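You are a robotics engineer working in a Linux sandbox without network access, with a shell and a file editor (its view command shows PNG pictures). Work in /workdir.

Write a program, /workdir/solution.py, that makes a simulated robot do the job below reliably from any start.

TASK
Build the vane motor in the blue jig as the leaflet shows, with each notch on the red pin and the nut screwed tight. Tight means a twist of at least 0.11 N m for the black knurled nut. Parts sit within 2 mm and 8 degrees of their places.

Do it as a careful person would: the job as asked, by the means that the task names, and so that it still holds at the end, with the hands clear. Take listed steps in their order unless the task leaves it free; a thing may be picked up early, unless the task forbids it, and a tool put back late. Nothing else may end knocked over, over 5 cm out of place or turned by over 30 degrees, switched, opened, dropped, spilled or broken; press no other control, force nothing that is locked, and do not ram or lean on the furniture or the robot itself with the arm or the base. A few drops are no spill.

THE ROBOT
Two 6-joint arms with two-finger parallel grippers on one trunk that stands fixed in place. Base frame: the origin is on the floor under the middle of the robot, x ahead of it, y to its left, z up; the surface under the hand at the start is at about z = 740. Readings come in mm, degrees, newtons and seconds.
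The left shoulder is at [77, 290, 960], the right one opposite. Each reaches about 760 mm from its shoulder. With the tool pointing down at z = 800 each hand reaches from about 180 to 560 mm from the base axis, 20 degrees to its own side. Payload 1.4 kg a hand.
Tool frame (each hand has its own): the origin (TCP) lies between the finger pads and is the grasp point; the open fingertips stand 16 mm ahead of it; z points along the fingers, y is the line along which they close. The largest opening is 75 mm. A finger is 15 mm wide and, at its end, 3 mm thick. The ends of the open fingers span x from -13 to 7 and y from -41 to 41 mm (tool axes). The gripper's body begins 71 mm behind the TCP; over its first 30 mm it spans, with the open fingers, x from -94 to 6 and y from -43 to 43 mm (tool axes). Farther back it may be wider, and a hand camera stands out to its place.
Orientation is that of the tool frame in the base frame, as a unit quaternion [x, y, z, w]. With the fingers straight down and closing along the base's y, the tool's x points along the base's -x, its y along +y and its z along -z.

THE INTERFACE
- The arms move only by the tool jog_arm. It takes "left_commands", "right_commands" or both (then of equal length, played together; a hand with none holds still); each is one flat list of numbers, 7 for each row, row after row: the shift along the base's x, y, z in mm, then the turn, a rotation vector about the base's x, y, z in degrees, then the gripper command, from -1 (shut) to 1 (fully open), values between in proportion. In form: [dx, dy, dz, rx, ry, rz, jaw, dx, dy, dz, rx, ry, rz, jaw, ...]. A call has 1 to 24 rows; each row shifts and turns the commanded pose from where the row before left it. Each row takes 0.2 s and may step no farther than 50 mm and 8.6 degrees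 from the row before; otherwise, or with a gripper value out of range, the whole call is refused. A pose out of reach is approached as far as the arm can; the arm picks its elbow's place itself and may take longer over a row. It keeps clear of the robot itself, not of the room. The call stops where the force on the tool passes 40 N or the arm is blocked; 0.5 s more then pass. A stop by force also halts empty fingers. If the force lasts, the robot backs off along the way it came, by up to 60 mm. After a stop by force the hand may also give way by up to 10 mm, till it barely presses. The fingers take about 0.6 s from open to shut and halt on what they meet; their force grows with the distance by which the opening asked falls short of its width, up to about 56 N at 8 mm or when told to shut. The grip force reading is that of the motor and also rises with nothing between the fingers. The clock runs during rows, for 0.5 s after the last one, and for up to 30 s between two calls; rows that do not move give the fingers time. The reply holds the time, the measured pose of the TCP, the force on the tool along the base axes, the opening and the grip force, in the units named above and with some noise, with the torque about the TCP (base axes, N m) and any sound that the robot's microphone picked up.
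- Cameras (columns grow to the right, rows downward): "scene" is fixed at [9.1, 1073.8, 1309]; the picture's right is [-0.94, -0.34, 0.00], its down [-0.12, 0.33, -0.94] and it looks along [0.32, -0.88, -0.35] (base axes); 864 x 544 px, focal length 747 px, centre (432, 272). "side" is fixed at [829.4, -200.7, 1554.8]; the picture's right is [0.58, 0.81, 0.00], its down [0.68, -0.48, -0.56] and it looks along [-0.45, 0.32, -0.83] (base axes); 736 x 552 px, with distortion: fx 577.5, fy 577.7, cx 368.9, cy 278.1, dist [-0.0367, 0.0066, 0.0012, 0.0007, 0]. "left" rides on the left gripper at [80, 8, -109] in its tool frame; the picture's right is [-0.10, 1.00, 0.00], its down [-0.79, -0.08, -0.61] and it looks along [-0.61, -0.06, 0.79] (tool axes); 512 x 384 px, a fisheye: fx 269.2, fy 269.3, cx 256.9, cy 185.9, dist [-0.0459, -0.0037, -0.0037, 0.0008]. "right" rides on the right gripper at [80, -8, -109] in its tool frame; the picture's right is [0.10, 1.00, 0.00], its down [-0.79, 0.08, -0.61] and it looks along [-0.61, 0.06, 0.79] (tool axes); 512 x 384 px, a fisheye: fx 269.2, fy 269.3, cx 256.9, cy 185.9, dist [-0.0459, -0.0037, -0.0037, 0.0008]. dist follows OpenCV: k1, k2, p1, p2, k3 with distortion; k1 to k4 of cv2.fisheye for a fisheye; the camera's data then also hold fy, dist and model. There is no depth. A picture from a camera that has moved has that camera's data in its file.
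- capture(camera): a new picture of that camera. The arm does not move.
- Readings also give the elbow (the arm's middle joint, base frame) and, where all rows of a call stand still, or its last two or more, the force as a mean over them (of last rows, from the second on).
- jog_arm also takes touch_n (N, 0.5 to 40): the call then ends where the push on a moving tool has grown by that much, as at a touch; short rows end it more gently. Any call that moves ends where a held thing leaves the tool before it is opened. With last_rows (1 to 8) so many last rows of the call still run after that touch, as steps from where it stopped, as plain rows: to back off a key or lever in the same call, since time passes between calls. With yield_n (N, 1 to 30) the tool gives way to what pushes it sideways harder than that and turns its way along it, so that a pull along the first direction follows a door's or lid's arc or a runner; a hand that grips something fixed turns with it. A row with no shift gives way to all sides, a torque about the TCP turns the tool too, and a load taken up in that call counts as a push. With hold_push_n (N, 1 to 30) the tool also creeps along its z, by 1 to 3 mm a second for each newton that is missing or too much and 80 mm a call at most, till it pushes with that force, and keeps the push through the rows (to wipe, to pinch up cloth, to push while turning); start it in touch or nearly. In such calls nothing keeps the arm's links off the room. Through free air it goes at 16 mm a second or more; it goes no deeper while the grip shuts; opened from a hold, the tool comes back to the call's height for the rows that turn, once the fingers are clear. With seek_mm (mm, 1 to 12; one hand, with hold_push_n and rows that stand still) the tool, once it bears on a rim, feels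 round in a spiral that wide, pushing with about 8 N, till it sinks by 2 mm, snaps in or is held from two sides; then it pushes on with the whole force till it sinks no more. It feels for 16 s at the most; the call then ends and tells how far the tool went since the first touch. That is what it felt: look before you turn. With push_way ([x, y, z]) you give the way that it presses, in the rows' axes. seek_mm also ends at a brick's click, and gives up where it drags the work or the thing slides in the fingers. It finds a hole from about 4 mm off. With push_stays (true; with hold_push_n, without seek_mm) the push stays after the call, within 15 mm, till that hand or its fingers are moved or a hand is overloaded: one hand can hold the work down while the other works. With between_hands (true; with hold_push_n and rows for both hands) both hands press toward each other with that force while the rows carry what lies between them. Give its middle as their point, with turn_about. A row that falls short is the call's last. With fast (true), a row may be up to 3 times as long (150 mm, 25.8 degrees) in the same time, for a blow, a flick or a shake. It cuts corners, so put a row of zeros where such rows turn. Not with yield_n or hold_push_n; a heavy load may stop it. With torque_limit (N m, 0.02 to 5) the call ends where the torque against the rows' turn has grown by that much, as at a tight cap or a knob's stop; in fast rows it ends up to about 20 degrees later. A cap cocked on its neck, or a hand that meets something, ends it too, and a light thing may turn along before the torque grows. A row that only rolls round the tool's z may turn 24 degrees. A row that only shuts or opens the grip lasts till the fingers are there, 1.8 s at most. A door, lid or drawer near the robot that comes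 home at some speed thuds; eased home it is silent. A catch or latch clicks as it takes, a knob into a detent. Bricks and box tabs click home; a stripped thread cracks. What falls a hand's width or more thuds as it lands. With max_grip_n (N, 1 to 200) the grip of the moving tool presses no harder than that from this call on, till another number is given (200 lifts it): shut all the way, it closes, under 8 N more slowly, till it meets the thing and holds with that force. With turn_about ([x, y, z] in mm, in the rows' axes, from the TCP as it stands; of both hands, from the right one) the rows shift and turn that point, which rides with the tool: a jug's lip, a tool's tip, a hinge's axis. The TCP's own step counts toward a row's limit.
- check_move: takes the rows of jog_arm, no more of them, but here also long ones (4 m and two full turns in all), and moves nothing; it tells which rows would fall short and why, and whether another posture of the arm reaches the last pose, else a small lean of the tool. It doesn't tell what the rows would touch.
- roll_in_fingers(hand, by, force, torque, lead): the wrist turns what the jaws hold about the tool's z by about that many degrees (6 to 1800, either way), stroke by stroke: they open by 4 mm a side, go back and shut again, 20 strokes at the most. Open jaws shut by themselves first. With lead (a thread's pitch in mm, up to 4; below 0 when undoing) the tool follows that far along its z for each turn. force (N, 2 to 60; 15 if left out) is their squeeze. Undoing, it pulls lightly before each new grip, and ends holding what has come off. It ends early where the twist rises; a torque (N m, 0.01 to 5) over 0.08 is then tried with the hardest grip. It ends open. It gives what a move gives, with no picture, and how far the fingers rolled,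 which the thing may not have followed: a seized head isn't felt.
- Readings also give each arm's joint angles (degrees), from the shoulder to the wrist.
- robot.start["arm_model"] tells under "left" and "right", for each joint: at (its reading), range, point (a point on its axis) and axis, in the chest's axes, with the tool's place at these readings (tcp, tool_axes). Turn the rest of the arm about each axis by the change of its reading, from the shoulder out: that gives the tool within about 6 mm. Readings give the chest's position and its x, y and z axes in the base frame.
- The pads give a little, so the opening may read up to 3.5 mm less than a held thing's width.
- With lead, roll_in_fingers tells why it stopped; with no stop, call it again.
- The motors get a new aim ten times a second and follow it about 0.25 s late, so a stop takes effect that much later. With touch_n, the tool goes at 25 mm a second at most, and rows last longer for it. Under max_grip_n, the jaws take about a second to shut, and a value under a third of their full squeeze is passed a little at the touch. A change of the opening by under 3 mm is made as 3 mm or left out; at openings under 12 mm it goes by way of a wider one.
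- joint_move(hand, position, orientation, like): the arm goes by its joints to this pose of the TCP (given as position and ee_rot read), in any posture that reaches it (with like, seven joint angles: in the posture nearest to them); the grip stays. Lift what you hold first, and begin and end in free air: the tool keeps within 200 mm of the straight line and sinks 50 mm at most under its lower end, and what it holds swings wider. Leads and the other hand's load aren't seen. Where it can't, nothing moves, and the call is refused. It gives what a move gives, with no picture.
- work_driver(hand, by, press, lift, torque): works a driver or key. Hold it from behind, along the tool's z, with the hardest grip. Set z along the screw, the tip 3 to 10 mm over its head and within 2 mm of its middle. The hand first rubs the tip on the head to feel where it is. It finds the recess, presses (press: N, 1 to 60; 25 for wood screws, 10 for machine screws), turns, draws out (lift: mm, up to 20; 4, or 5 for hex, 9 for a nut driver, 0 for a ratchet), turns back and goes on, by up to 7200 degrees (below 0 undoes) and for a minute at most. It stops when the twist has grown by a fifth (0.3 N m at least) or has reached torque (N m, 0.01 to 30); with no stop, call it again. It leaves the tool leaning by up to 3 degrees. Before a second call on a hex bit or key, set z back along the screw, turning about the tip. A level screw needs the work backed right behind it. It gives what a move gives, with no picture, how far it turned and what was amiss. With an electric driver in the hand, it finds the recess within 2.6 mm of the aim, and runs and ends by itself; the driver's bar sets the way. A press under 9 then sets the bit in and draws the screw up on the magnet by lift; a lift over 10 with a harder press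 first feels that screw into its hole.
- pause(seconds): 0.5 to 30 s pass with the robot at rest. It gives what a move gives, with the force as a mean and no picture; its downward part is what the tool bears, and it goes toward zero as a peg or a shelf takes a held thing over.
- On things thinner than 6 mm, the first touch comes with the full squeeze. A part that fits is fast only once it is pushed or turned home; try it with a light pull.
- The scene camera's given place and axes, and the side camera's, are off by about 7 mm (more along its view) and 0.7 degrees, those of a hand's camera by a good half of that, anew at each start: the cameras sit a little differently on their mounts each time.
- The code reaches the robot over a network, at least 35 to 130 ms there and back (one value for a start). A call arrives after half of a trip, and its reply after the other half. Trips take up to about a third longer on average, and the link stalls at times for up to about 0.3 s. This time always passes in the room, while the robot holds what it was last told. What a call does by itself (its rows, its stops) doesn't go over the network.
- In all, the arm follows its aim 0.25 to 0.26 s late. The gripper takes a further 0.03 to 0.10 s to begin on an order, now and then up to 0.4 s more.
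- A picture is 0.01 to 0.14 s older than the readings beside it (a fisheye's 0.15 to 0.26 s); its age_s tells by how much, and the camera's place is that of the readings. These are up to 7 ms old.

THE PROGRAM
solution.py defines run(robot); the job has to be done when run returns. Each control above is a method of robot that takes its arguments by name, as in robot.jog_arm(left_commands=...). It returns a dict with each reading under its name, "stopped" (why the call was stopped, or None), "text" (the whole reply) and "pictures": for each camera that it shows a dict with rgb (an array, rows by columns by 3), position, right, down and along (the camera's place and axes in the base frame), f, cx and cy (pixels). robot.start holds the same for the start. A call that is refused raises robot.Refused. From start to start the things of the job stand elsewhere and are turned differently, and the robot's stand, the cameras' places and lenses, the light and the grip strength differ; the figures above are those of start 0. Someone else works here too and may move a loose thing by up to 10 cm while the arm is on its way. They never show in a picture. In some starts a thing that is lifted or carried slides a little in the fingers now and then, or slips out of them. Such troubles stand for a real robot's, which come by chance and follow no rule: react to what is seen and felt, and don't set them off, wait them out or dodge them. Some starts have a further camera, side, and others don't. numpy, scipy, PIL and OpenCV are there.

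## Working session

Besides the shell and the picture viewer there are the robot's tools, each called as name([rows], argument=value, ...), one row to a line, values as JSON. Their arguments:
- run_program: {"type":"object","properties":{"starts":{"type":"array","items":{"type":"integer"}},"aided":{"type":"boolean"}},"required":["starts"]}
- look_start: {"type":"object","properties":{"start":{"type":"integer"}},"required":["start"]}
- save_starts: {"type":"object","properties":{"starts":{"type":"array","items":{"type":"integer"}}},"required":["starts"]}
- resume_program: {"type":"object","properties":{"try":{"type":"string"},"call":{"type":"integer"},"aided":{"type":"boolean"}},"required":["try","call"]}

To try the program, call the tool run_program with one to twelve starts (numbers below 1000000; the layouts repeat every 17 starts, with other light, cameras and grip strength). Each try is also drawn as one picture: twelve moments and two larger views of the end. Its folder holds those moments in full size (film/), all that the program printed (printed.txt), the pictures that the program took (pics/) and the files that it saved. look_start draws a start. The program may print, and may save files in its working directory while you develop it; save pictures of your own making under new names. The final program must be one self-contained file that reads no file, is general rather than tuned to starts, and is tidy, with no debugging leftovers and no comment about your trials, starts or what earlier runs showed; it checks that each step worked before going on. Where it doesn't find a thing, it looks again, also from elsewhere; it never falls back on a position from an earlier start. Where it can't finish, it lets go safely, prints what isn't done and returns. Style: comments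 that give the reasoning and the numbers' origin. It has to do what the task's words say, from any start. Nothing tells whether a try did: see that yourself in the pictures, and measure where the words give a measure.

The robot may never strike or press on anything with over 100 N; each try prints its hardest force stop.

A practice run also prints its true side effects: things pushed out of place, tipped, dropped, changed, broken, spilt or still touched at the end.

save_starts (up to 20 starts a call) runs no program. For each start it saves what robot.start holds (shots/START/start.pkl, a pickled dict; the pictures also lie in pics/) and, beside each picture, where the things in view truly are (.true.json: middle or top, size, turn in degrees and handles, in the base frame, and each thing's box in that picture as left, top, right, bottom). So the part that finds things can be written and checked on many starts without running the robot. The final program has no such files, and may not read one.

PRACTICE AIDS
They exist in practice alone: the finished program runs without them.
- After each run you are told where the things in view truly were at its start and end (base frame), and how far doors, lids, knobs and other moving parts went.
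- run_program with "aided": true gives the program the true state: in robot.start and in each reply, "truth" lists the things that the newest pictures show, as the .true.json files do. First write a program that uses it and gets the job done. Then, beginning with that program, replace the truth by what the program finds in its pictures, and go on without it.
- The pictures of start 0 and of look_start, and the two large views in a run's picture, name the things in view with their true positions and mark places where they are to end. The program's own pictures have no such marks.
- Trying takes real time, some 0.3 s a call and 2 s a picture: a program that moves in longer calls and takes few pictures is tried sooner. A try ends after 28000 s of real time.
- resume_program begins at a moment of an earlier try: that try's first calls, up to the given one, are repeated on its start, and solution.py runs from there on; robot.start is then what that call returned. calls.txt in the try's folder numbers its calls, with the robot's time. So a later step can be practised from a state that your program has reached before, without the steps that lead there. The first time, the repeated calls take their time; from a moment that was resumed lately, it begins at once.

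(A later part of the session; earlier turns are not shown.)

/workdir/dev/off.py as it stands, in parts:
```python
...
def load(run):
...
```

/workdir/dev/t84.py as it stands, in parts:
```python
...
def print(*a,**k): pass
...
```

View /workdir/runs/051_start284/film.png

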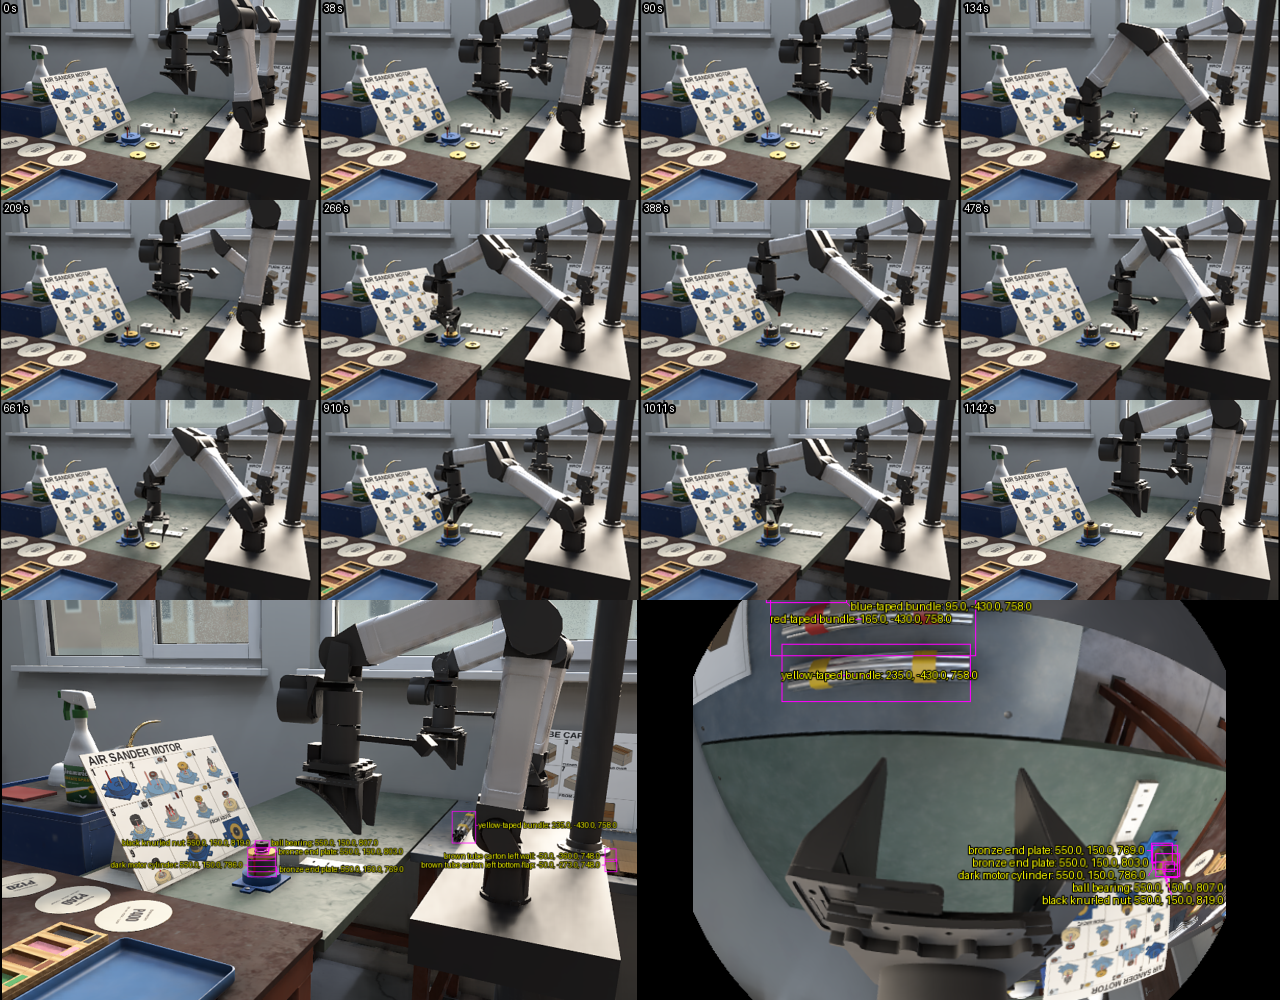

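```bash
cd /workdir; ls shots | head; ls shots/0 shots/0/pics 2>/dev/null; ls start0/pics; python3 - <<'EOF'
import json,glob
for f in sorted(glob.glob('/workdir/shots/0/pics/*side*.true.json')+glob.glob('/workdir/shots/0/*side*.true.json'))[:1]:
    d=json.load(open(f)); print(f,type(d))
    for t in (d if isinstance(d,list) else d.get('things',d)): print(json.dumps(t)[:260])
EOF
```

```text
0
1
10
11
12
13
14
15
16
2
shots/0:
pics
start.pkl

shots/0/pics:
000_left.json
000_left.png
000_left.true.json
000_right.json
000_right.png
000_right.true.json
000_scene.json
000_scene.png
000_scene.true.json
000_side.json
000_side.png
000_side.true.json
000_left.json
000_left.png
000_right.json
000_right.png
000_scene.json
000_scene.png
000_side.json
000_side.png
/workdir/shots/0/pics/000_side.true.json <class 'dict'>
{"name": "ball bearing", "centre": [503.0, -141.0, 744.0], "size": [28.0, 28.0, 8.0], "yaw": -51.0, "tilt": 0, "foot_top_z": [740.0, 748.0], "box": [263, 405, 283, 426]}
{"name": "bronze end plate", "centre": [451.0, 224.0, 745.0], "size": [58.0, 58.0, 10.0], "yaw": -91.0, "tilt": 180, "foot_top_z": [740.0, 750.0], "box": [426, 253, 461, 285]}
{"name": "ball bearing", "centre": [331.0, -7.0, 744.0], "size": [28.0, 28.0, 8.0], "yaw": 112.0, "tilt": 0, "foot_top_z": [740.0, 748.0], "box": [281, 281, 298, 297]}
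{"name": "bronze end plate", "centre": [552.0, 177.0, 745.0], "size": [58.0, 58.0, 10.0], "yaw": -141.0, "tilt": 0, "foot_top_z": [740.0, 750.0], "box": [444, 308, 481, 344]}
{"name": "dark motor cylinder", "centre": [399.0, 74.0, 752.0], "size": [58.0, 58.0, 24.0], "yaw": 69.0, "tilt": 0, "foot_top_z": [740.0, 764.0], "box": [336, 271, 371, 309]}
{"name": "slotted rotor", "centre": [322.0, 137.0, 778.0], "size": [40.0, 40.0, 76.0], "yaw": -178.0, "tilt": 0, "foot_top_z": [740.0, 816.0], "box": [346, 216, 369, 248]}
{"name": "fibre vane", "centre": [543.0, -56.0, 755.0], "size": [10.0, 4.0, 23.0], "yaw": -102.0, "tilt": 0, "foot_top_z": [744.0, 767.0], "box": [332, 396, 341, 406]}
{"name": "fibre vane", "centre": [510.0, -49.0, 755.0], "size": [10.0, 4.0, 23.0], "yaw": -102.0, "tilt": 0, "foot_top_z": [744.0, 767.0], "box": [324, 376, 331, 386]}
{"name": "fibre vane", "centre": [477.0, -42.0, 755.0], "size": [10.0, 4.0, 23.0], "yaw": -102.0, "tilt": 0, "foot_top_z": [744.0, 767.0], "box": [316, 357, 323, 366]}
{"name": "fibre vane", "centre": [443.0, -35.0, 755.0], "size": [10.0, 4.0, 23.0], "yaw": -102.0, "tilt": 0, "foot_top_z": [744.0, 767.0], "box": [307, 338, 316, 348]}
{"name": "black knurled nut", "centre": [581.0, -177.0, 748.0], "size": [27.0, 27.0, 16.0], "yaw": 7.0, "tilt": 0, "foot_top_z": [740.0, 756.0], "box": [268, 462, 290, 485]}
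{"name": "nylon parts holder", "centre": [522.0, -52.0, 756.0], "size": [48.0, 192.0, 33.0], "yaw": 78.0, "tilt": 0, "foot_top_z": [740.0, 773.0], "box": [294, 331, 372, 458]}
{"name": "yellow-taped bundle", "centre": [185.0, -480.0, 758.0], "size": [38.0, 220.0, 35.0], "yaw": -179.0, "tilt": 0, "foot_top_z": [740.0, 775.0], "box": [-8, 325, 49, 377]}
{"name": "fine P400 sanding disc", "centre": [590.0, 373.0, 761.0], "size": [125.0, 125.0, 1.0], "yaw": 115.0, "tilt": 180, "foot_top_z": [760.0, 761.0], "box": [530, 245, 607, 309]}
{"name": "red-taped bundle", "centre": [115.0, -480.0, 758.0], "size": [38.0, 220.0, 35.0], "yaw": -180.0, "tilt": 0, "foot_top_z": [740.0, 775.0], "box": [-8, 310, 35, 338]}
```

```bash
cd /workdir && md5sum solution.py final_v1.py && ls && ls runs | tail -20 && ls start0 start0/pics
```

```text
60c241aa54b0f9028c1a3293f7fffb7c  solution.py
60c241aa54b0f9028c1a3293f7fffb7c  final_v1.py
build.py
crops.py
dev
final_v1.py
lay.py
mont.py
old
pics
runs
shots
solution.py
src
src_bak10
src_bak11
src_bak12
src_bak13
src_bak14
src_bak15
src_bak16
src_bak17
src_bak18
src_bak6
src_bak7
src_bak8
src_bak9
start0
050_start267
050_start268
050_start269
050_start270
050_start271
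050_start272
050_start273
050_start274
051_start275
051_start276
051_start277
051_start278
051_start279
051_start280
051_start281
051_start282
051_start283
051_start284
051_start285
051_start286
start0:
pics

start0/pics:
000_left.json
000_left.png
000_right.json
000_right.png
000_scene.json
000_scene.png
000_side.json
000_side.png
```

View /workdir/start0/pics/000_side.png

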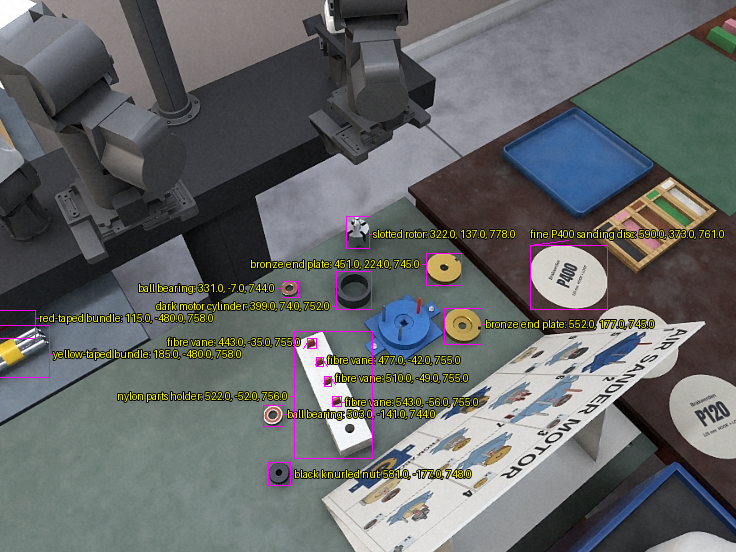

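```bash
cd /workdir; grep -n "14.7" -r src | head; ls dev | tr '\n' ' '
```

```text
src/g_job.py:417:        slots = [self.bench.built[2].frame @ upright(0, 0, 26.2, yaw) @ pose((14.7, 0, 0)) for yaw in range(0, 360, 90)]
acc.py calls.py dims.pkl ed.py eng.py exp1.py exp2.py exp3.py expbase.py fallen.pkl fin.py g_s0.pkl g_s5.pkl geo.py geoW.pkl kin.py layouts.pkl lint.py mk.sh mock.py moves.py notch.pkl notched.pkl off.py ov.py p1.py p2.py p3.py p4.py p5.py plan.py sfm.py sfm_s0.pkl sfm_s5.pkl slides.py st.py sum.py t1.py t10.py t11.py t12.py t13.py t14.py t15.py t16.py t17.py t18.py t2.py t20.py t21.py t22.py t23.py t24.py t25.py t26.py t27.py t28.py t29.py t3.py t30.py t31.py t32.py t33.py t34.py t35.py t36.py t37.py t38.py t39.py t4.py t40.py t41.py t42.py t43.py t44.py t45.py t46.py t47.py t48.py t49.py t5.py t50.py t51.py t52.py t53.py t54.py t55.py t56.py t57.py t58.py t59.py t6.py t60.py t61.py t62.py t63.py t64.py t7.py t70.py t71.py t72.py t73.py t74.py t75.py t76.py t8.py t80.py t81.py t82.py t83.py t84.py t85.py t86.py t87.py t88.py t89.py t9.py t90.py t91.py t92.py t93.py t94.py t95.py v1.py wrap.py x1.py x10.py x11.py x2.py x20.py x3.py x4.py x5.py x6.py x7.py x8.py x9.py 
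```

```bash
cd /workdir && ls runs/051_start284 runs/051_start284/film; cat runs/051_start284/printed.txt; wc -l src/*.py
```

```text
runs/051_start284:
calls.txt
film
film.png
pics
printed.txt
solution.py

runs/051_start284/film:
00_0s.png
01_38s.png
02_90s.png
03_134s.png
04_209s.png
05_266s.png
06_388s.png
07_478s.png
08_661s.png
09_910s.png
10_1011s.png
11_1142s.png
Trying again, because the right arm fell short: stopped in row 7 (right hand): the held thing left the tool; the commanded pose is now the measured one.
Trying again, because the vane does not go in.
   375 src/a_geometry.py
   220 src/b_vision.py
   342 src/c_arm.py
   181 src/d_bench.py
   166 src/e_plan.py
   340 src/f_survey.py
   556 src/g_job.py
  2180 total
```

```bash
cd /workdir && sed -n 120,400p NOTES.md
```

```text
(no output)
```

```bash
cd /workdir && sed -n 1,290p src/g_job.py
```

```text
# ---------------------------------------------------------------- taking a thing and seating it

def report(twist):  # DEBUG
    return (twist * [1, 1, 1, 57.3, 57.3, 57.3]).round(1)  # DEBUG


SIGHT = rotation([0, -np.arctan2(80, 125), 0])  # tool axes, turned so that z runs from the camera to the fingertips


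class Hole:
    """Where round the believed place the way in may lie, given the spots that were tried in vain."""

    SPOTS = np.stack(np.meshgrid(*[np.arange(-3, 3.1, 0.25)] * 2), -1).reshape(-1, 2)

    def __init__(self, play):
        self.play, self.chance = play, np.exp(-0.5 * (self.SPOTS ** 2).sum(1))

    def missed(self, spot):
        self.chance *= 1 - 0.6 * np.exp(-0.5 * (((self.SPOTS - spot) / self.play) ** 2).sum(1))

    def likeliest(self):
        return self.SPOTS[self.chance.argmax()]


class Hand:
    """One arm's dealings with one thing."""

    def __init__(self, bench, way):
        self.bench, self.way, self.arm, self.thing = bench, way, way.arm, way.thing
        self.shape, self.part = way.grips.shape, way.grips.part
        self.held = self.gripped = inverse(way.hold)  # the thing in the tool frame: now, and at the grip
        self.jig = bench.calibration.jig  # as this hand's newest picture shows it
        self.seat, self.touched = way.seat, False
        self.place = inverse(self.jig) @ way.seat.frame

    def holding(self):
        """The pads give, so the opening reads up to 3.5 mm under the width."""
        return self.arm.jaw == -1 and max(1.5, self.part.width - 4.5) < self.arm.opening < self.part.width + 2

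    def hover(self):
        """Looks down on the thing from the safe height."""
        self.bench.call(self.arm)
        self.arm.set_jaw(self.part.span)
        frame = self.thing.frame
        self.arm.travel(raised(frame @ self.way.hold, max(30, SAFE - frame[2, 3] - self.part.tips)))
        if not self.bench.check_round(self.thing, self.arm.look()):
            self.thing.balked.append(heading(self.arm.tool()))
            raise Lost(f'the {self.shape.name} is not where it was')

    def feel_bench(self):
        """Finds a small thing's distance: it lies where the line of sight meets the bench that the tips touch."""
        arm = self.arm
        if arm.touch_down(raised(self.thing.frame @ self.way.hold, -self.part.tips)):
            picture = arm.look()
            level = min(carry(picture.tool, picture.fingers.corners(side))[:, 2].min() for side in (1, -1))
            sight = self.thing.frame[:3, 3] - picture.camera[:3, 3]
            guess = pose(sight * (level - self.thing.frame[2, 3]) / sight[2]) @ self.thing.frame
            fit = best_fit(self.shape, search(self.shape, guess, picture, 4, 0.8) + [guess], picture,
                           spread([3, 3, 0.1], 0.3), blockers=self.bench.things(self.thing))
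            print('   felt', fit.count, round(fit.support, 2), report(gap(self.thing.frame, fit.frame)), 'level', round(level, 1), arm.reply[arm.hand + '_ft_force'])  # DEBUG
            if fit.support > 0.5:
                self.bench.update(self.thing, fit.frame)

    def close_in(self):
        """Brings the open fingers round the thing, until they stand well for the grip.

        The fingers centre the thing between them, and the picture tells where it sits along
        them. But a thin part needs the right height, and a vane needs the right corner.
        """
        arm, part, goal = self.arm, self.part, self.thing.frame @ self.way.hold
        thin = part.top - part.tips < 8
        allowed = np.array([1.2, 2.5, 3.0] if self.shape is VANE else [2.0, 2.5, 1.2 if thin else 2.5])
        for attempt in range(7):
            miss = gap(goal, arm.tool())
            along = miss[:3] @ upright(0, 0, 0, heading(arm.tool()))[:3, :3] + 1.5 * UP * (self.shape is VANE)
            print('   at', along.round(1), report(miss)[3:])  # DEBUG
            if (np.abs(along) < allowed * (1 + attempt / 5)).all():
                return
            if attempt > 0 and along[2] > 6:
                break
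            if np.abs(along[:2]).max() < 4 and abs(along[2]) < allowed[2]:
                arm.peck(goal, TIPS.mean(0), 0, False)
            else:
                arm.drop_in(goal)
        self.thing.balked.append(heading(goal))
        raise Trouble(f'the fingers do not get round the {self.shape.name}')

    def take(self):
        arm, part, hold = self.arm, self.part, self.way.hold
        arm.span = part.span
        arm.set_jaw(part.wide)
        arm.travel(raised(self.thing.frame @ hold, part.top - part.tips + 11))
        before, picture = self.thing.frame, arm.look()
        there = self.bench.check(self.thing, picture, 10)
        if self.thing.strayed and self.shape in (NUT, UPTURNED[NUT]):
            self.bench.check_nut(self.thing, picture)
        if self.thing.shape is not self.shape or abs(yaw_of(inverse(before) @ self.thing.frame)) > 20:
            raise Trouble(f'the {self.shape.name} is turned otherwise than it seemed from above')
        if not there:
            raise Lost(f'the {self.shape.name} is not where it was')
        if part.small and self.thing.frame[2, 3] < TABLE + 10:
            self.feel_bench()
            arm.drop_in(self.thing.frame @ hold)
        else:
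            arm.line(self.thing.frame @ hold, 50)
        self.close_in()
        arm.grip(0)
        arm.play(max_grip_n=200)
        print('   gripped', arm.opening, arm.reply[arm.hand + '_finger_force'])  # DEBUG
        picture = arm.look()
        if not self.holding():
            self.thing.balked.append(heading(picture.tool))
            raise Lost(f'the fingers shut without the {self.shape.name}')
        if self.thing.slot is not None:
            self.bench.check(self.thing, picture, 4)
        self.gripped = inverse(picture.tool) @ self.thing.frame
        self.gripped[1, 3] = 0
        shifts = () if self.shape.on_side else (-3, -1.5, 1.5, 3)  # on its side, a thing fits too poorly to choose
        self.see_held(picture, [(pose(SIGHT[:, 0] * x), 0.05) for x in shifts], 0)
        if self.shape in PLATES:
            frame = picture.tool @ self.held
            self.held = inverse(picture.tool) @ to_notch(frame, picture, frame)
        self.gripped = self.held
        self.thing.slot, self.thing.balked, arm.load, arm.span = None, [], part.weight, 75

    def see_held(self, picture, changes, strictness):
        """Measures how the thing sits in the fingers: as at the grip, or after one of the changes.

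        The smaller the thing, the less one picture tells about its distance, so there each fit
        keeps to its guess. A change has to earn its handicap in support, and each millimetre
        by which a guess needs correcting counts against it by the strictness.
        """
        if not self.holding():
            raise Lost(f'the {self.shape.name} is not in the fingers')
        doubt, axes = spread([1.2, 0.5, self.part.width / 100], [1, 1.5, 1.5]), picture.tool[:3, :3] @ SIGHT
        self.held, least, samples = self.gripped, 0, 0
        for change, handicap in [(np.eye(4), 0), *changes] * (self.shape.name != 'vane'):  # a vane hardly shows
            guess = picture.tool @ change @ self.gripped
            fit = Fit(self.shape, guess, [picture], doubt, axes)
            samples = samples or fit.count + 5  # a guess gains nothing by hiding the edges that speak against it
            correction = abs(gap(guess, fit.frame)[:3] @ axes[:, 0])
            merit = min(fit.support, fit.found.sum() / samples) - handicap - strictness * correction
            if handicap == 0 or merit > least and fit.support > 0.5: print('   held', fit.count, round(fit.support, 2), report(gap(self.gripped, inverse(picture.tool) @ fit.frame)), 'total', report(gap(inverse(self.way.hold), inverse(picture.tool) @ fit.frame)), 'anew' * (handicap > 0), round(merit, 2))  # DEBUG
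            if merit > least and fit.support > 0.5:
                self.held, least = inverse(picture.tool) @ fit.frame, merit
            if handicap == 0 and merit > 0.75:
                break
        LOG.notes.append(('held', len(LOG.log), self.shape.name, inverse(picture.camera) @ picture.tool @ self.held, inverse(picture.camera) @ picture.tool @ self.gripped))  # DEBUG

    def see_jig(self, picture, span=0):
        """Fits the jig, so that the arm's remaining errors drop out of the place of the seat."""
        blockers = self.bench.stack(self.jig) + [Thing(self.shape, picture.tool @ self.held)] * self.holding()
        guesses = [self.jig] + (search(JIG, self.jig, picture, span, 1.5) if span else [])
        fit = best_fit(JIG, guesses, picture, spread(3, 0.7), blockers=blockers, reach=6)
        print('   jig', fit.count, round(fit.support, 2), report(gap(self.jig, fit.frame)), 'tilt', round(tilt_of(fit.frame), 2))  # DEBUG
        LOG.notes.append(('jig', len(LOG.log), 'jig', inverse(picture.camera) @ fit.frame))  # DEBUG
        if fit.support > 0.5:
            self.jig = fit.frame
        if self.shape is VANE:  # the rotor has some play in its socket
            rotor = self.bench.built[2]
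            blockers = [thing for thing in blockers if thing.shape is not ROTOR]
            play = spread([0.7, 0.7, 0.3], [0.2, 0.2, 4])
            fit = Fit(ROTOR, self.jig @ rotor.frame, [picture], play, blockers=blockers)
            print('   rotor', fit.count, round(fit.support, 2), report(gap(self.jig @ rotor.frame, fit.frame)))  # DEBUG
            if fit.support > 0.6:
                frame = inverse(self.jig) @ fit.frame
                frame = upright(*np.clip(frame[:2, 3], -0.8, 0.8), rotor.frame[2, 3], yaw_of(frame))
                self.place, rotor.frame = frame @ inverse(rotor.frame) @ self.place, frame

    def see(self, span=0):
        """The thing may slide toward the fingertips, and once it has met something, swing between the pads."""
        picture, middle = self.arm.look(), pose(TIPS.mean(0))
        slides = [(pose(UP * slide), 0.05) for slide in (2, 4, 6)]
        swings = [(moved(middle, np.radians([0, 0, 0, 0, swing, 0])) @ inverse(middle), 0.15)
                  for swing in (-20, -12, -6, 6, 12, 20) if self.touched]
        self.see_held(picture, slides + swings, 0.2)
        self.see_jig(picture, span)
        drift = self.way.hold @ self.held
        if tilt_of(drift) > 10 or (self.part.period and abs(yaw_of(drift)) > 15):
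            raise Trouble(f'the {self.shape.name} sits askew in the fingers')

    def target(self, rise, spot=(0, 0)):
        """The tool's pose that holds the thing this far over its seat."""
        return self.jig @ raised(self.place, rise) @ pose((*spot, 0)) @ inverse(self.held)

    def miss(self):
        """How far the thing is from its seat, as a twist in the seat's axes."""
        return gap(np.eye(4), inverse(self.jig @ self.place) @ self.arm.tool() @ self.held)

    def approach(self):
        """Looks from well over the jig, and comes down to the gate; the aim is set right before anything is near."""
        arm, seat = self.arm, self.seat
        arm.travel(self.target(seat.clear + 16), self.part.tips)
        self.see(8)
        arm.follow([arm.reaching(self.target(rise)) for rise in sorted({seat.gate + 5, seat.clear + 5})[::-1]], 60)
        self.see()

    def press(self, ledge):
        """Follows the thing down for as long as it sinks, and returns the height at which it stops."""
        while max(0.5, self.seat.aim + 2.5) < (rise := self.miss()[2]) < ledge - 1:
            ledge = rise
            self.arm.line(self.target(max(rise - 14, self.seat.aim)), 40, False)
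            print('  lower', report(self.miss()), self.arm.reply[self.arm.hand + '_ft_force'])  # DEBUG
        return rise

    def insert(self):
        """Pecks at the gate until the thing goes in, and so on at every later ledge, until it is seated."""
        arm, seat = self.arm, self.seat
        self.approach()
        ledge, hole, blocked = seat.gate, Hole(seat.play), False
        for attempt in range(24):
            miss, spot = self.miss(), hole.likeliest()
            leaning = np.degrees(np.hypot(*miss[3:5])) > (3 if self.shape is VANE else 1.5) + attempt / 8
            askew = leaning or np.hypot(*(miss[:2] - spot)) > 3.5  # beyond what the wrist alone can put right
            print('  over', round(ledge, 1), report(miss), spot, 'askew' * int(askew), 'high' * int(miss[2] > seat.gate + 11))  # DEBUG
            if miss[2] > seat.gate + 11:  # it has come down on the end of the thread
                self.approach()
                continue
            if askew:
                arm.drop_in(self.target(ledge + 4, spot))
            else:
                lift = blocked or miss[2] < ledge + 1.5
                arm.peck(self.target(ledge, spot), self.held[:3, 3], min(8, ledge - seat.aim), lift)
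                self.touched = True
                print('  peck', report(self.miss()), arm.reply[arm.hand + '_ft_force'])  # DEBUG
                if (rise := self.press(ledge)) < ledge - 2.5:
                    ledge, hole = rise, Hole(seat.play)
            blocked = not askew
            self.see()
            # The fingers may be what stops it: a thing that stays a little high, but right
            # over its seat, is let go in the end, and the look afterward decides.
            miss = self.miss()
            if miss[2] < seat.loose + 1.5 * (attempt > 5 and np.hypot(*miss[:2]) < 0.8):
                return
            if blocked:
                hole.missed(miss[:2])
        raise Trouble(f'the {self.shape.name} does not go in')

    def set_down(self, seat):
        """Stands the thing on the bench, going down until it no longer follows."""
        self.place = inverse(self.jig) @ seat.frame
        self.arm.travel(self.target(12), 35)  # of all things the rotor hangs lowest
        self.arm.touch_down(self.target(0))
        print('  set down', report(gap(self.jig @ self.place, self.arm.tool() @ self.held)), self.arm.reply[self.arm.hand + '_ft_force'], np.degrees(self.arm.joints).round())  # DEBUG
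        self.let_go(self.part.wide)
        self.thing.frame[2, 3] = TABLE  # however it sat in the fingers

    def put_aside(self):
        """Stands the thing at the free place that this grip reaches best."""
        grips, obstacles = self.way.grips, self.bench.obstacles(self.thing)
        tables = [(grips.taking(stop, obstacles)[self.way.grip[0]], stop) for stop in self.bench.stops(self.thing)]
        costs, stop = min(tables, key=lambda pair: pair[0].min())
        self.set_down(Seat(stop @ upright(0, 0, 0, (costs.argmin() - self.way.grip[1]) * grips.step)))

    def let_go(self, opening):
        """Opens the fingers and draws them straight up, clear of the thing."""
        arm = self.arm
        self.thing.frame = arm.tool() @ self.held
        self.bench.update(self.thing, self.thing.frame)
        arm.load = 0
        arm.grip(opening)
        arm.line(raised(arm.tool(), max(25, self.shape.high[2] - self.part.tips + 10)), 60)
        arm.grip(75)
        arm.play()

    def lies_home(self, picture):
        """Whether a picture shows the part in its seat. If it shows it higher up, that place is kept."""
        home, blockers = self.jig @ self.place, [Thing(JIG, self.jig), *self.bench.stack(self.jig)]
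        if self.shape is VANE:  # its edges are lost in the slot's, but its red top is plain
            top = carry(home, [[x, y, 23.6] for x in range(-4, 5, 2) for y in (-1, 0, 1)])
            red = picture.red(top) & picture.in_view(top, blockers)
            print('  placed', red.sum(), round(red.mean(), 2), report(np.zeros(6)), [(t['centre'], t['yaw'], t['tilt']) for t in LOG.log[-1][2].get('truth', []) if 'vane' in t['name'] and t['centre'][2] > 770])  # DEBUG
            LOG.notes.append(('placed', len(LOG.log), 'vane'))  # DEBUG
            return red.sum() >= 4
        fit = best_fit(self.shape, [raised(home, rise) for rise in (0, 2, 4, 7)], picture,
                       spread([0.7, 0.7, 1.5], [2, 2, 4]), blockers=blockers)
        print('  placed', fit.count, round(fit.support, 2), report(gap(home, fit.frame)), [(t['centre'], t['yaw'], t['tilt']) for t in LOG.log[-1][2].get('truth', []) if t['name'].split()[-1] in self.shape.name and t['centre'][2] > 760])  # DEBUG
        LOG.notes.append(('placed', len(LOG.log), self.shape.name, inverse(picture.camera) @ fit.frame))  # DEBUG
        if fit.support < 0.5:
            return False
        if self.shape is NUT:  # the bearing has much its outline; only the nut is a third as bright as the plate
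            top, plate = (picture.colours(carry(fit.frame, hoop(*circle)))[:, 0] for circle in ((9, 16), (24, -11)))
            if np.median(top) > 0.42 * np.percentile(plate, 75):
                return False
        self.bench.update(self.thing, fit.frame)
        if self.shape is ROTOR:  # its square has some play in the socket
            self.place = self.place @ upright(0, 0, 0, yaw_of(inverse(home) @ fit.frame))
        return gap(home, fit.frame)[2] < 2

    def verify(self):
```

```bash
cd /workdir && sed -n 290,560p src/g_job.py
```

```text
    def verify(self):
        """Looks whether the part lies home, if need be from more sides; if so it counts as built in."""
        for view in [None, *self.bench.views_of(self.arm, self.jig @ self.place, 3)]:
            if view is not None:
                self.arm.travel(view)
            picture = self.arm.look()
            self.see_jig(picture, 0 if view is None else 8)
            if self.lies_home(picture):
                self.bench.loose.remove(self.thing)
                self.bench.built.append(Thing(self.shape, upright(*self.place[:3, 3], yaw_of(self.place))))
                return
        raise Trouble(f'the {self.shape.name} does not lie home')


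class Spanner(Hand):
    """Screws the nut down in strokes, as far round as an arm can go without letting go."""

    TRAVEL, PITCH = 8, 1.25  # from where the nut catches down to the bearing, and of the thread
    OPENING = 50
    # The robot's stop goes by the torque beyond its own friction, so 0.16 N m pass the 0.11 asked.
    # At this squeeze the pads slip near 0.27 N m, which keeps a late stop from harming the thread.
    TORQUE, SQUEEZE = 0.16, 40

    def __init__(self, bench):
        grips, frame = Grips(bench.arms, NUT), raised(bench.calibration.jig @ bench.built.pop().frame, -self.TRAVEL)
        grip, sweep = grips.longest_turn(frame, (0, self.TRAVEL), self.OPENING, bench.obstacles())
        super().__init__(bench, Way(Thing(NUT, frame), grips, grip, Seat(frame)))
        self.sweep, self.rise = min(sweep - YAW_STEP, 200), self.TRAVEL
        self.idle = [0.1]  # torque readings of strokes that ran free: the wrist's own friction
        print('== spanner call', LOG.base + len(LOG.log), self.arm.hand, grips.kinds[grip[0]][1:], 'cost 0 sweep', self.sweep)  # DEBUG
        if self.sweep < 40:
            raise Trouble('no arm can turn the nut')

    def arc(self, end, rise):
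        """Joint waypoints round the shaft, to this many degrees clockwise from the start of a stroke."""
        start = wrapped(-yaw_of(inverse(self.jig @ self.place) @ self.arm.tool() @ self.held) - 100) + 100
        return [self.arm.reaching(self.jig @ self.place @ upright(0, 0, rise, -angle) @ self.way.hold)
                for angle in np.linspace(start, end, int(abs(end - start) / 10) + 2)[1:]]

    def measure(self):
        """Finds how high the nut still stands, and brings the open fingers round it."""
        picture = self.arm.look()
        self.see_jig(picture, 6)
        seat = self.jig @ self.place
        guesses = [raised(seat, self.rise + change) for change in (0, -2, 2)]
        fit = best_fit(NUT, guesses, picture, spread([0.4, 0.4, 3], 0.3))
        if fit.support > 0.45:
            self.rise = np.clip(gap(seat, fit.frame)[2], 0, self.TRAVEL)
        print('  nut', fit.count, round(fit.support, 2), round(gap(seat, fit.frame)[2], 1), 'hand', report(self.miss()), [(t['centre'][2], t['yaw']) for t in LOG.log[-1][2].get('truth', []) if 'nut' in t['name']])  # DEBUG
        for _ in range(3):
            if np.abs(self.miss()[:3] - UP * self.rise).max() > 2.5:
                self.arm.drop_in(self.target(self.rise))

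    def stroke(self, degrees, speed):
        """Grips, turns, lets go and turns back; tells whether the nut resisted."""
        arm = self.arm
        arm.grip(0)
        arm.play(max_grip_n=self.SQUEEZE)
        if not self.holding():
            raise Trouble('the fingers shut without the nut')
        self.rise = max(0, self.rise - degrees / 360 * self.PITCH)
        stop = arm.follow(self.arc(degrees, self.rise - 1), speed, False, torque_limit=self.TORQUE)
        # The robot may miss a twist that rises within a row; then the reading at the end shows it.
        twist = arm.reply[arm.hand + '_ft_torque'][2]
        resisted = 'torque' in stop or 'left the tool' in stop or twist > np.median(self.idle) + self.TORQUE
        self.idle += [twist] * (not stop and not resisted)
        resisted &= self.holding()  # fingers that have slid off the top tell nothing
        print('   stroke', degrees, report(self.miss()), arm.reply[arm.hand + '_ft_force'], twist, arm.opening, arm.reply[arm.hand + '_finger_force'], stop[:90] or None)  # DEBUG
        arm.grip(self.OPENING)
        arm.play()
        arm.follow(self.arc(0, self.rise))
        return resisted

    def tighten(self):
        """The nut is tight when it is seen down on the bearing and resists two strokes in a row.

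        Pads that slip fast over the knurl may show little torque, so near the end every
        other stroke is a short, slow one.
        """
        self.bench.call(self.arm)
        self.arm.set_jaw(self.OPENING)
        self.arm.travel(self.target(self.rise + 10))
        self.see_jig(self.arm.look(), 8)
        self.arm.line(self.target(self.rise), 50)
        resisted, short = 0, False
        for _ in range(int(self.TRAVEL / self.PITCH * 360 / self.sweep) + 24):
            self.measure()
            if resisted > 1 and self.rise < 2:
                return
            if resisted > 3:
                raise Trouble(f'the nut jams {self.rise:.0f} mm over the bearing')
            short = resisted > 0 or (self.rise < 1.2 and not short)
            resisted = resisted + 1 if self.stroke(*((30, 20) if short else (self.sweep, 160))) else 0
        raise Trouble('the nut does not get tight')


# ---------------------------------------------------------------- the job

def stacked(height, clear, gate, loose=1.5):
    """A seat on the jig's axis, from heights over the bench."""
    return Seat(upright(0, 0, height), clear - height, gate - height, loose)


# The leaflet's order. The posts end at 67, the rotor's body at 57.5, its shaft at 70.5, its thread
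# at 84. The fingers cannot follow the upper bearing into its pocket, nor a vane into its slot:
# those are let go once they are guided, and slide the rest of the way.
STEPS = [(BEARING, stacked(21, 67, 24, 1.6)), (LOWER_PLATE, stacked(24, 67, 67)), (ROTOR, stacked(8, 34, 34)),
         (CYLINDER, stacked(34, 84, 67)), *[(VANE, Seat(None, 23.3, 23.3, 19.5, 17, (1.0, 0.5)))] * 4,
         (UPPER_PLATE, stacked(58, 84, 70.5)), (BEARING, stacked(63, 84, 70.5, 5)), (NUT, stacked(79, 84, 84, 2.5))]
PATIENCE, MOVES = 12, 45  # mishaps, and moves of parts, after which the job is given up


class Job:
    def __init__(self, robot):
        self.arms = [Arm(robot, hand) for hand in ('left', 'right')]
        self.bench = Bench(self.arms)
        self.hand, self.spanner, self.failures, self.moves = None, None, 0, 0

    def seats(self, shape, seat):
        """The places that are still open for this shape."""
        jig = self.bench.calibration.jig
        if isinstance(shape, Fallen):  # it is first righted on the bench, and taken anew from there
            thing = next(thing for thing in self.bench.loose if thing.shape is shape)
            return [Seat(stop @ upright(0, 0, 0, yaw) @ shape.swung)
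                    for stop in self.bench.stops(thing) for yaw in (0, 180)]
        if shape is not VANE:
            return [seat.at(jig @ seat.frame)]
        slots = [self.bench.built[2].frame @ upright(0, 0, 26.2, yaw) @ pose((14.7, 0, 0)) for yaw in range(0, 360, 90)]
        return [seat.at(jig @ slot) for slot in slots if all(apart(slot, part.frame) > 7 for part in self.bench.built)]

    def plan(self, shape, seat):
        """The next move: straight into the jig, or if that is too awkward, to a stop on the bench."""
        bench, grips, seats = self.bench, Grips(self.arms, shape), self.seats(shape, seat)
        things = [thing for thing in bench.loose if thing.shape is shape]
        things = [thing for thing in things if apart(thing.frame, bench.calibration.jig) < 45] or things
        taking = [grips.taking(thing.frame, bench.obstacles(thing), thing.balked) for thing in things]
        putting = [grips.putting(seat, bench.obstacles(things[0])) for seat in seats]
        ways = [[grips.best_way(thing, seat, take, put, grips.turns()) for seat, put in zip(seats, putting)]
                for thing, take in zip(things, taking)]
        # The vanes are paired with the slots so that none is left with a slot that it cannot reach.
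        count = min(len(things), len(seats))
        pairings = [list(zip(some, others)) for some in itertools.combinations(range(len(things)), count)
                    for others in itertools.permutations(range(len(seats)), count)]
        pairs = min(pairings, key=lambda pairs: sum(min(ways[t][s].cost, 20) for t, s in pairs))
        t, s = min(pairs, key=lambda pair: ways[pair[0]][pair[1]].cost)
        best = self.relay(ways[t][s], putting[s] if shape is VANE else np.min(putting, axis=0))
        if best.cost == np.inf and self.arms[0].bend > 15:
            for arm in self.arms:  # better a shaky arm than none
                arm.bend -= 7
            return self.plan(shape, seat)
        if best.cost == np.inf:
            raise Trouble(f'no arm can bring the {shape.name} to the jig')
        return best

    def relay(self, best, putting):
        """The way to a stop on the bench that is better than this straight one, or else this one."""
        thing, grips, obstacles = best.thing, best.grips, self.bench.obstacles(best.thing)
        options = [grips, Grips(self.arms, FALLEN, ENDWISE)] if thing.shape is FALLEN else [grips]
        taking = [option.taking(thing.frame, obstacles, thing.balked) for option in options]
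        if best.cost > min(table.min() for table in taking) + putting.min() + 3:
            for stop in self.bench.stops(thing):
                stopping = [option.taking(stop, obstacles) for option in options]
                onward = grips.onward(stopping[0], putting)
                ways = [option.by_way_of(thing, Seat(stop), take, put, onward)
                        for option, take, put in zip(options, taking, stopping)]
                best = min(best, *ways, key=lambda way: way.cost)
        return best

    def move(self, shape, seat):
        """Makes one move; the plan is made anew if the close look shows things otherwise."""
        self.moves += 1
        if self.moves > MOVES:
            raise Trouble(f'the {shape.name} is moved about in vain')
        for _ in range(3):
            shape = next(thing.shape for thing in self.bench.loose if thing.shape.name == shape.name)
            way = self.plan(shape, seat)
            print('==', shape.name + ' off its foot' * isinstance(shape, Fallen), 'call', LOG.base + len(LOG.log), way.arm.hand, way.grips.kinds[way.grip[0]][1:], 'endwise' * (way.grips.part is ENDWISE), 'cost', round(way.cost, 1), 'at', way.thing.frame[:2, 3].round(), 'to', way.seat.frame[:3, 3].round(), 'yaws', [round(heading(f @ way.hold)) for f in (way.thing.frame, way.seat.frame)])  # DEBUG
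            self.hand = hand = Hand(self.bench, way)
            hand.hover()
            costs = way.grips.taking(way.thing.frame, self.bench.obstacles(way.thing), way.thing.balked)
            if way.thing.shape is shape and costs[way.grip] < way.taking + 0.8:
                break
        hand.take()
        if way.seat.gate == 0:
            return hand.set_down(way.seat)
        checkpoint(self)  # DEBUG
        hand.insert()
        hand.let_go(hand.part.ajar)
        hand.verify()

    def tighten(self):
        self.hand = self.spanner
        self.hand.tighten()

    def free_hand(self):
        """Takes the working hand up, and stands what it still holds on the bench."""
        hand = self.hand
        hand.arm.span = 75
        if hand is self.spanner or not hand.holding():
            if hand.arm.load:  # it has dropped, so it is to be sought under the hand
                hand.thing.frame = upright(*hand.arm.tool()[:2, 3], TABLE, yaw_of(hand.thing.frame))
            hand.arm.load = 0
            if hand.arm.jaw == -1:
                hand.arm.grip(hand.part.ajar)
            hand.arm.line(raised(hand.arm.tool(), 30), 60, False)
        else:
            hand.put_aside()

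    def recover(self, trouble):
        """Puts things right for another try of the step that went wrong."""
        self.failures += 1
        if self.hand is None or self.failures > PATIENCE:
            raise trouble
        print(f'Trying again, because {trouble}.')
        print('!!', trouble)  # DEBUG
        try:
            self.free_hand()
        except Trouble as further:
            return self.recover(further)
        if isinstance(trouble, Lost) and self.hand is not self.spanner:
            self.bench.seek(self.hand.thing)

    def attempt(self, step, *arguments):
        """Tries one step and tells whether it worked."""
        checkpoint(self)  # DEBUG
        self.hand = None
        try:
            step(*arguments)
        except Trouble as trouble:
            self.recover(trouble)
            return False
        return True

    def build(self):
        self.bench.survey()
        while len(self.bench.built) < len(STEPS):
            if self.spanner: break  # DEBUG
            self.attempt(self.move, *STEPS[len(self.bench.built)])
        if self.spanner: self.bench.built.append(Thing(NUT, raised(self.spanner.place, 8)))  # DEBUG
        self.spanner = Spanner(self.bench)
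        while not self.attempt(self.tighten):
            pass
        self.hand = None

    def left_to_do(self):
        parts = [] if self.spanner else [shape.name for shape, _ in STEPS[len(self.bench.built):]]
        return ', '.join([f'fit the {name}' for name in parts] + ['tighten the nut'])

    def withdraw(self):
        """Stands down whatever is still held, and takes both hands away from the work."""
        if self.hand is not None:
            self.free_hand()
        for arm in self.arms:
            self.bench.park(arm)


def run(robot):
    job = Job(robot) if not RESUME else resumed(robot)
    try:
        job.build()
    except (Trouble, ValueError) as trouble:  # the latter if a fit or a plan has nothing to go on
        if not isinstance(trouble, Trouble): __import__('traceback').print_exc()  # DEBUG
        print(f'Not done: {job.left_to_do()}. Stopped because {trouble}.')
    try:
        job.withdraw()
    except Trouble as trouble:
        print(f'Not done: take the hands away. Stopped because {trouble}.')
```

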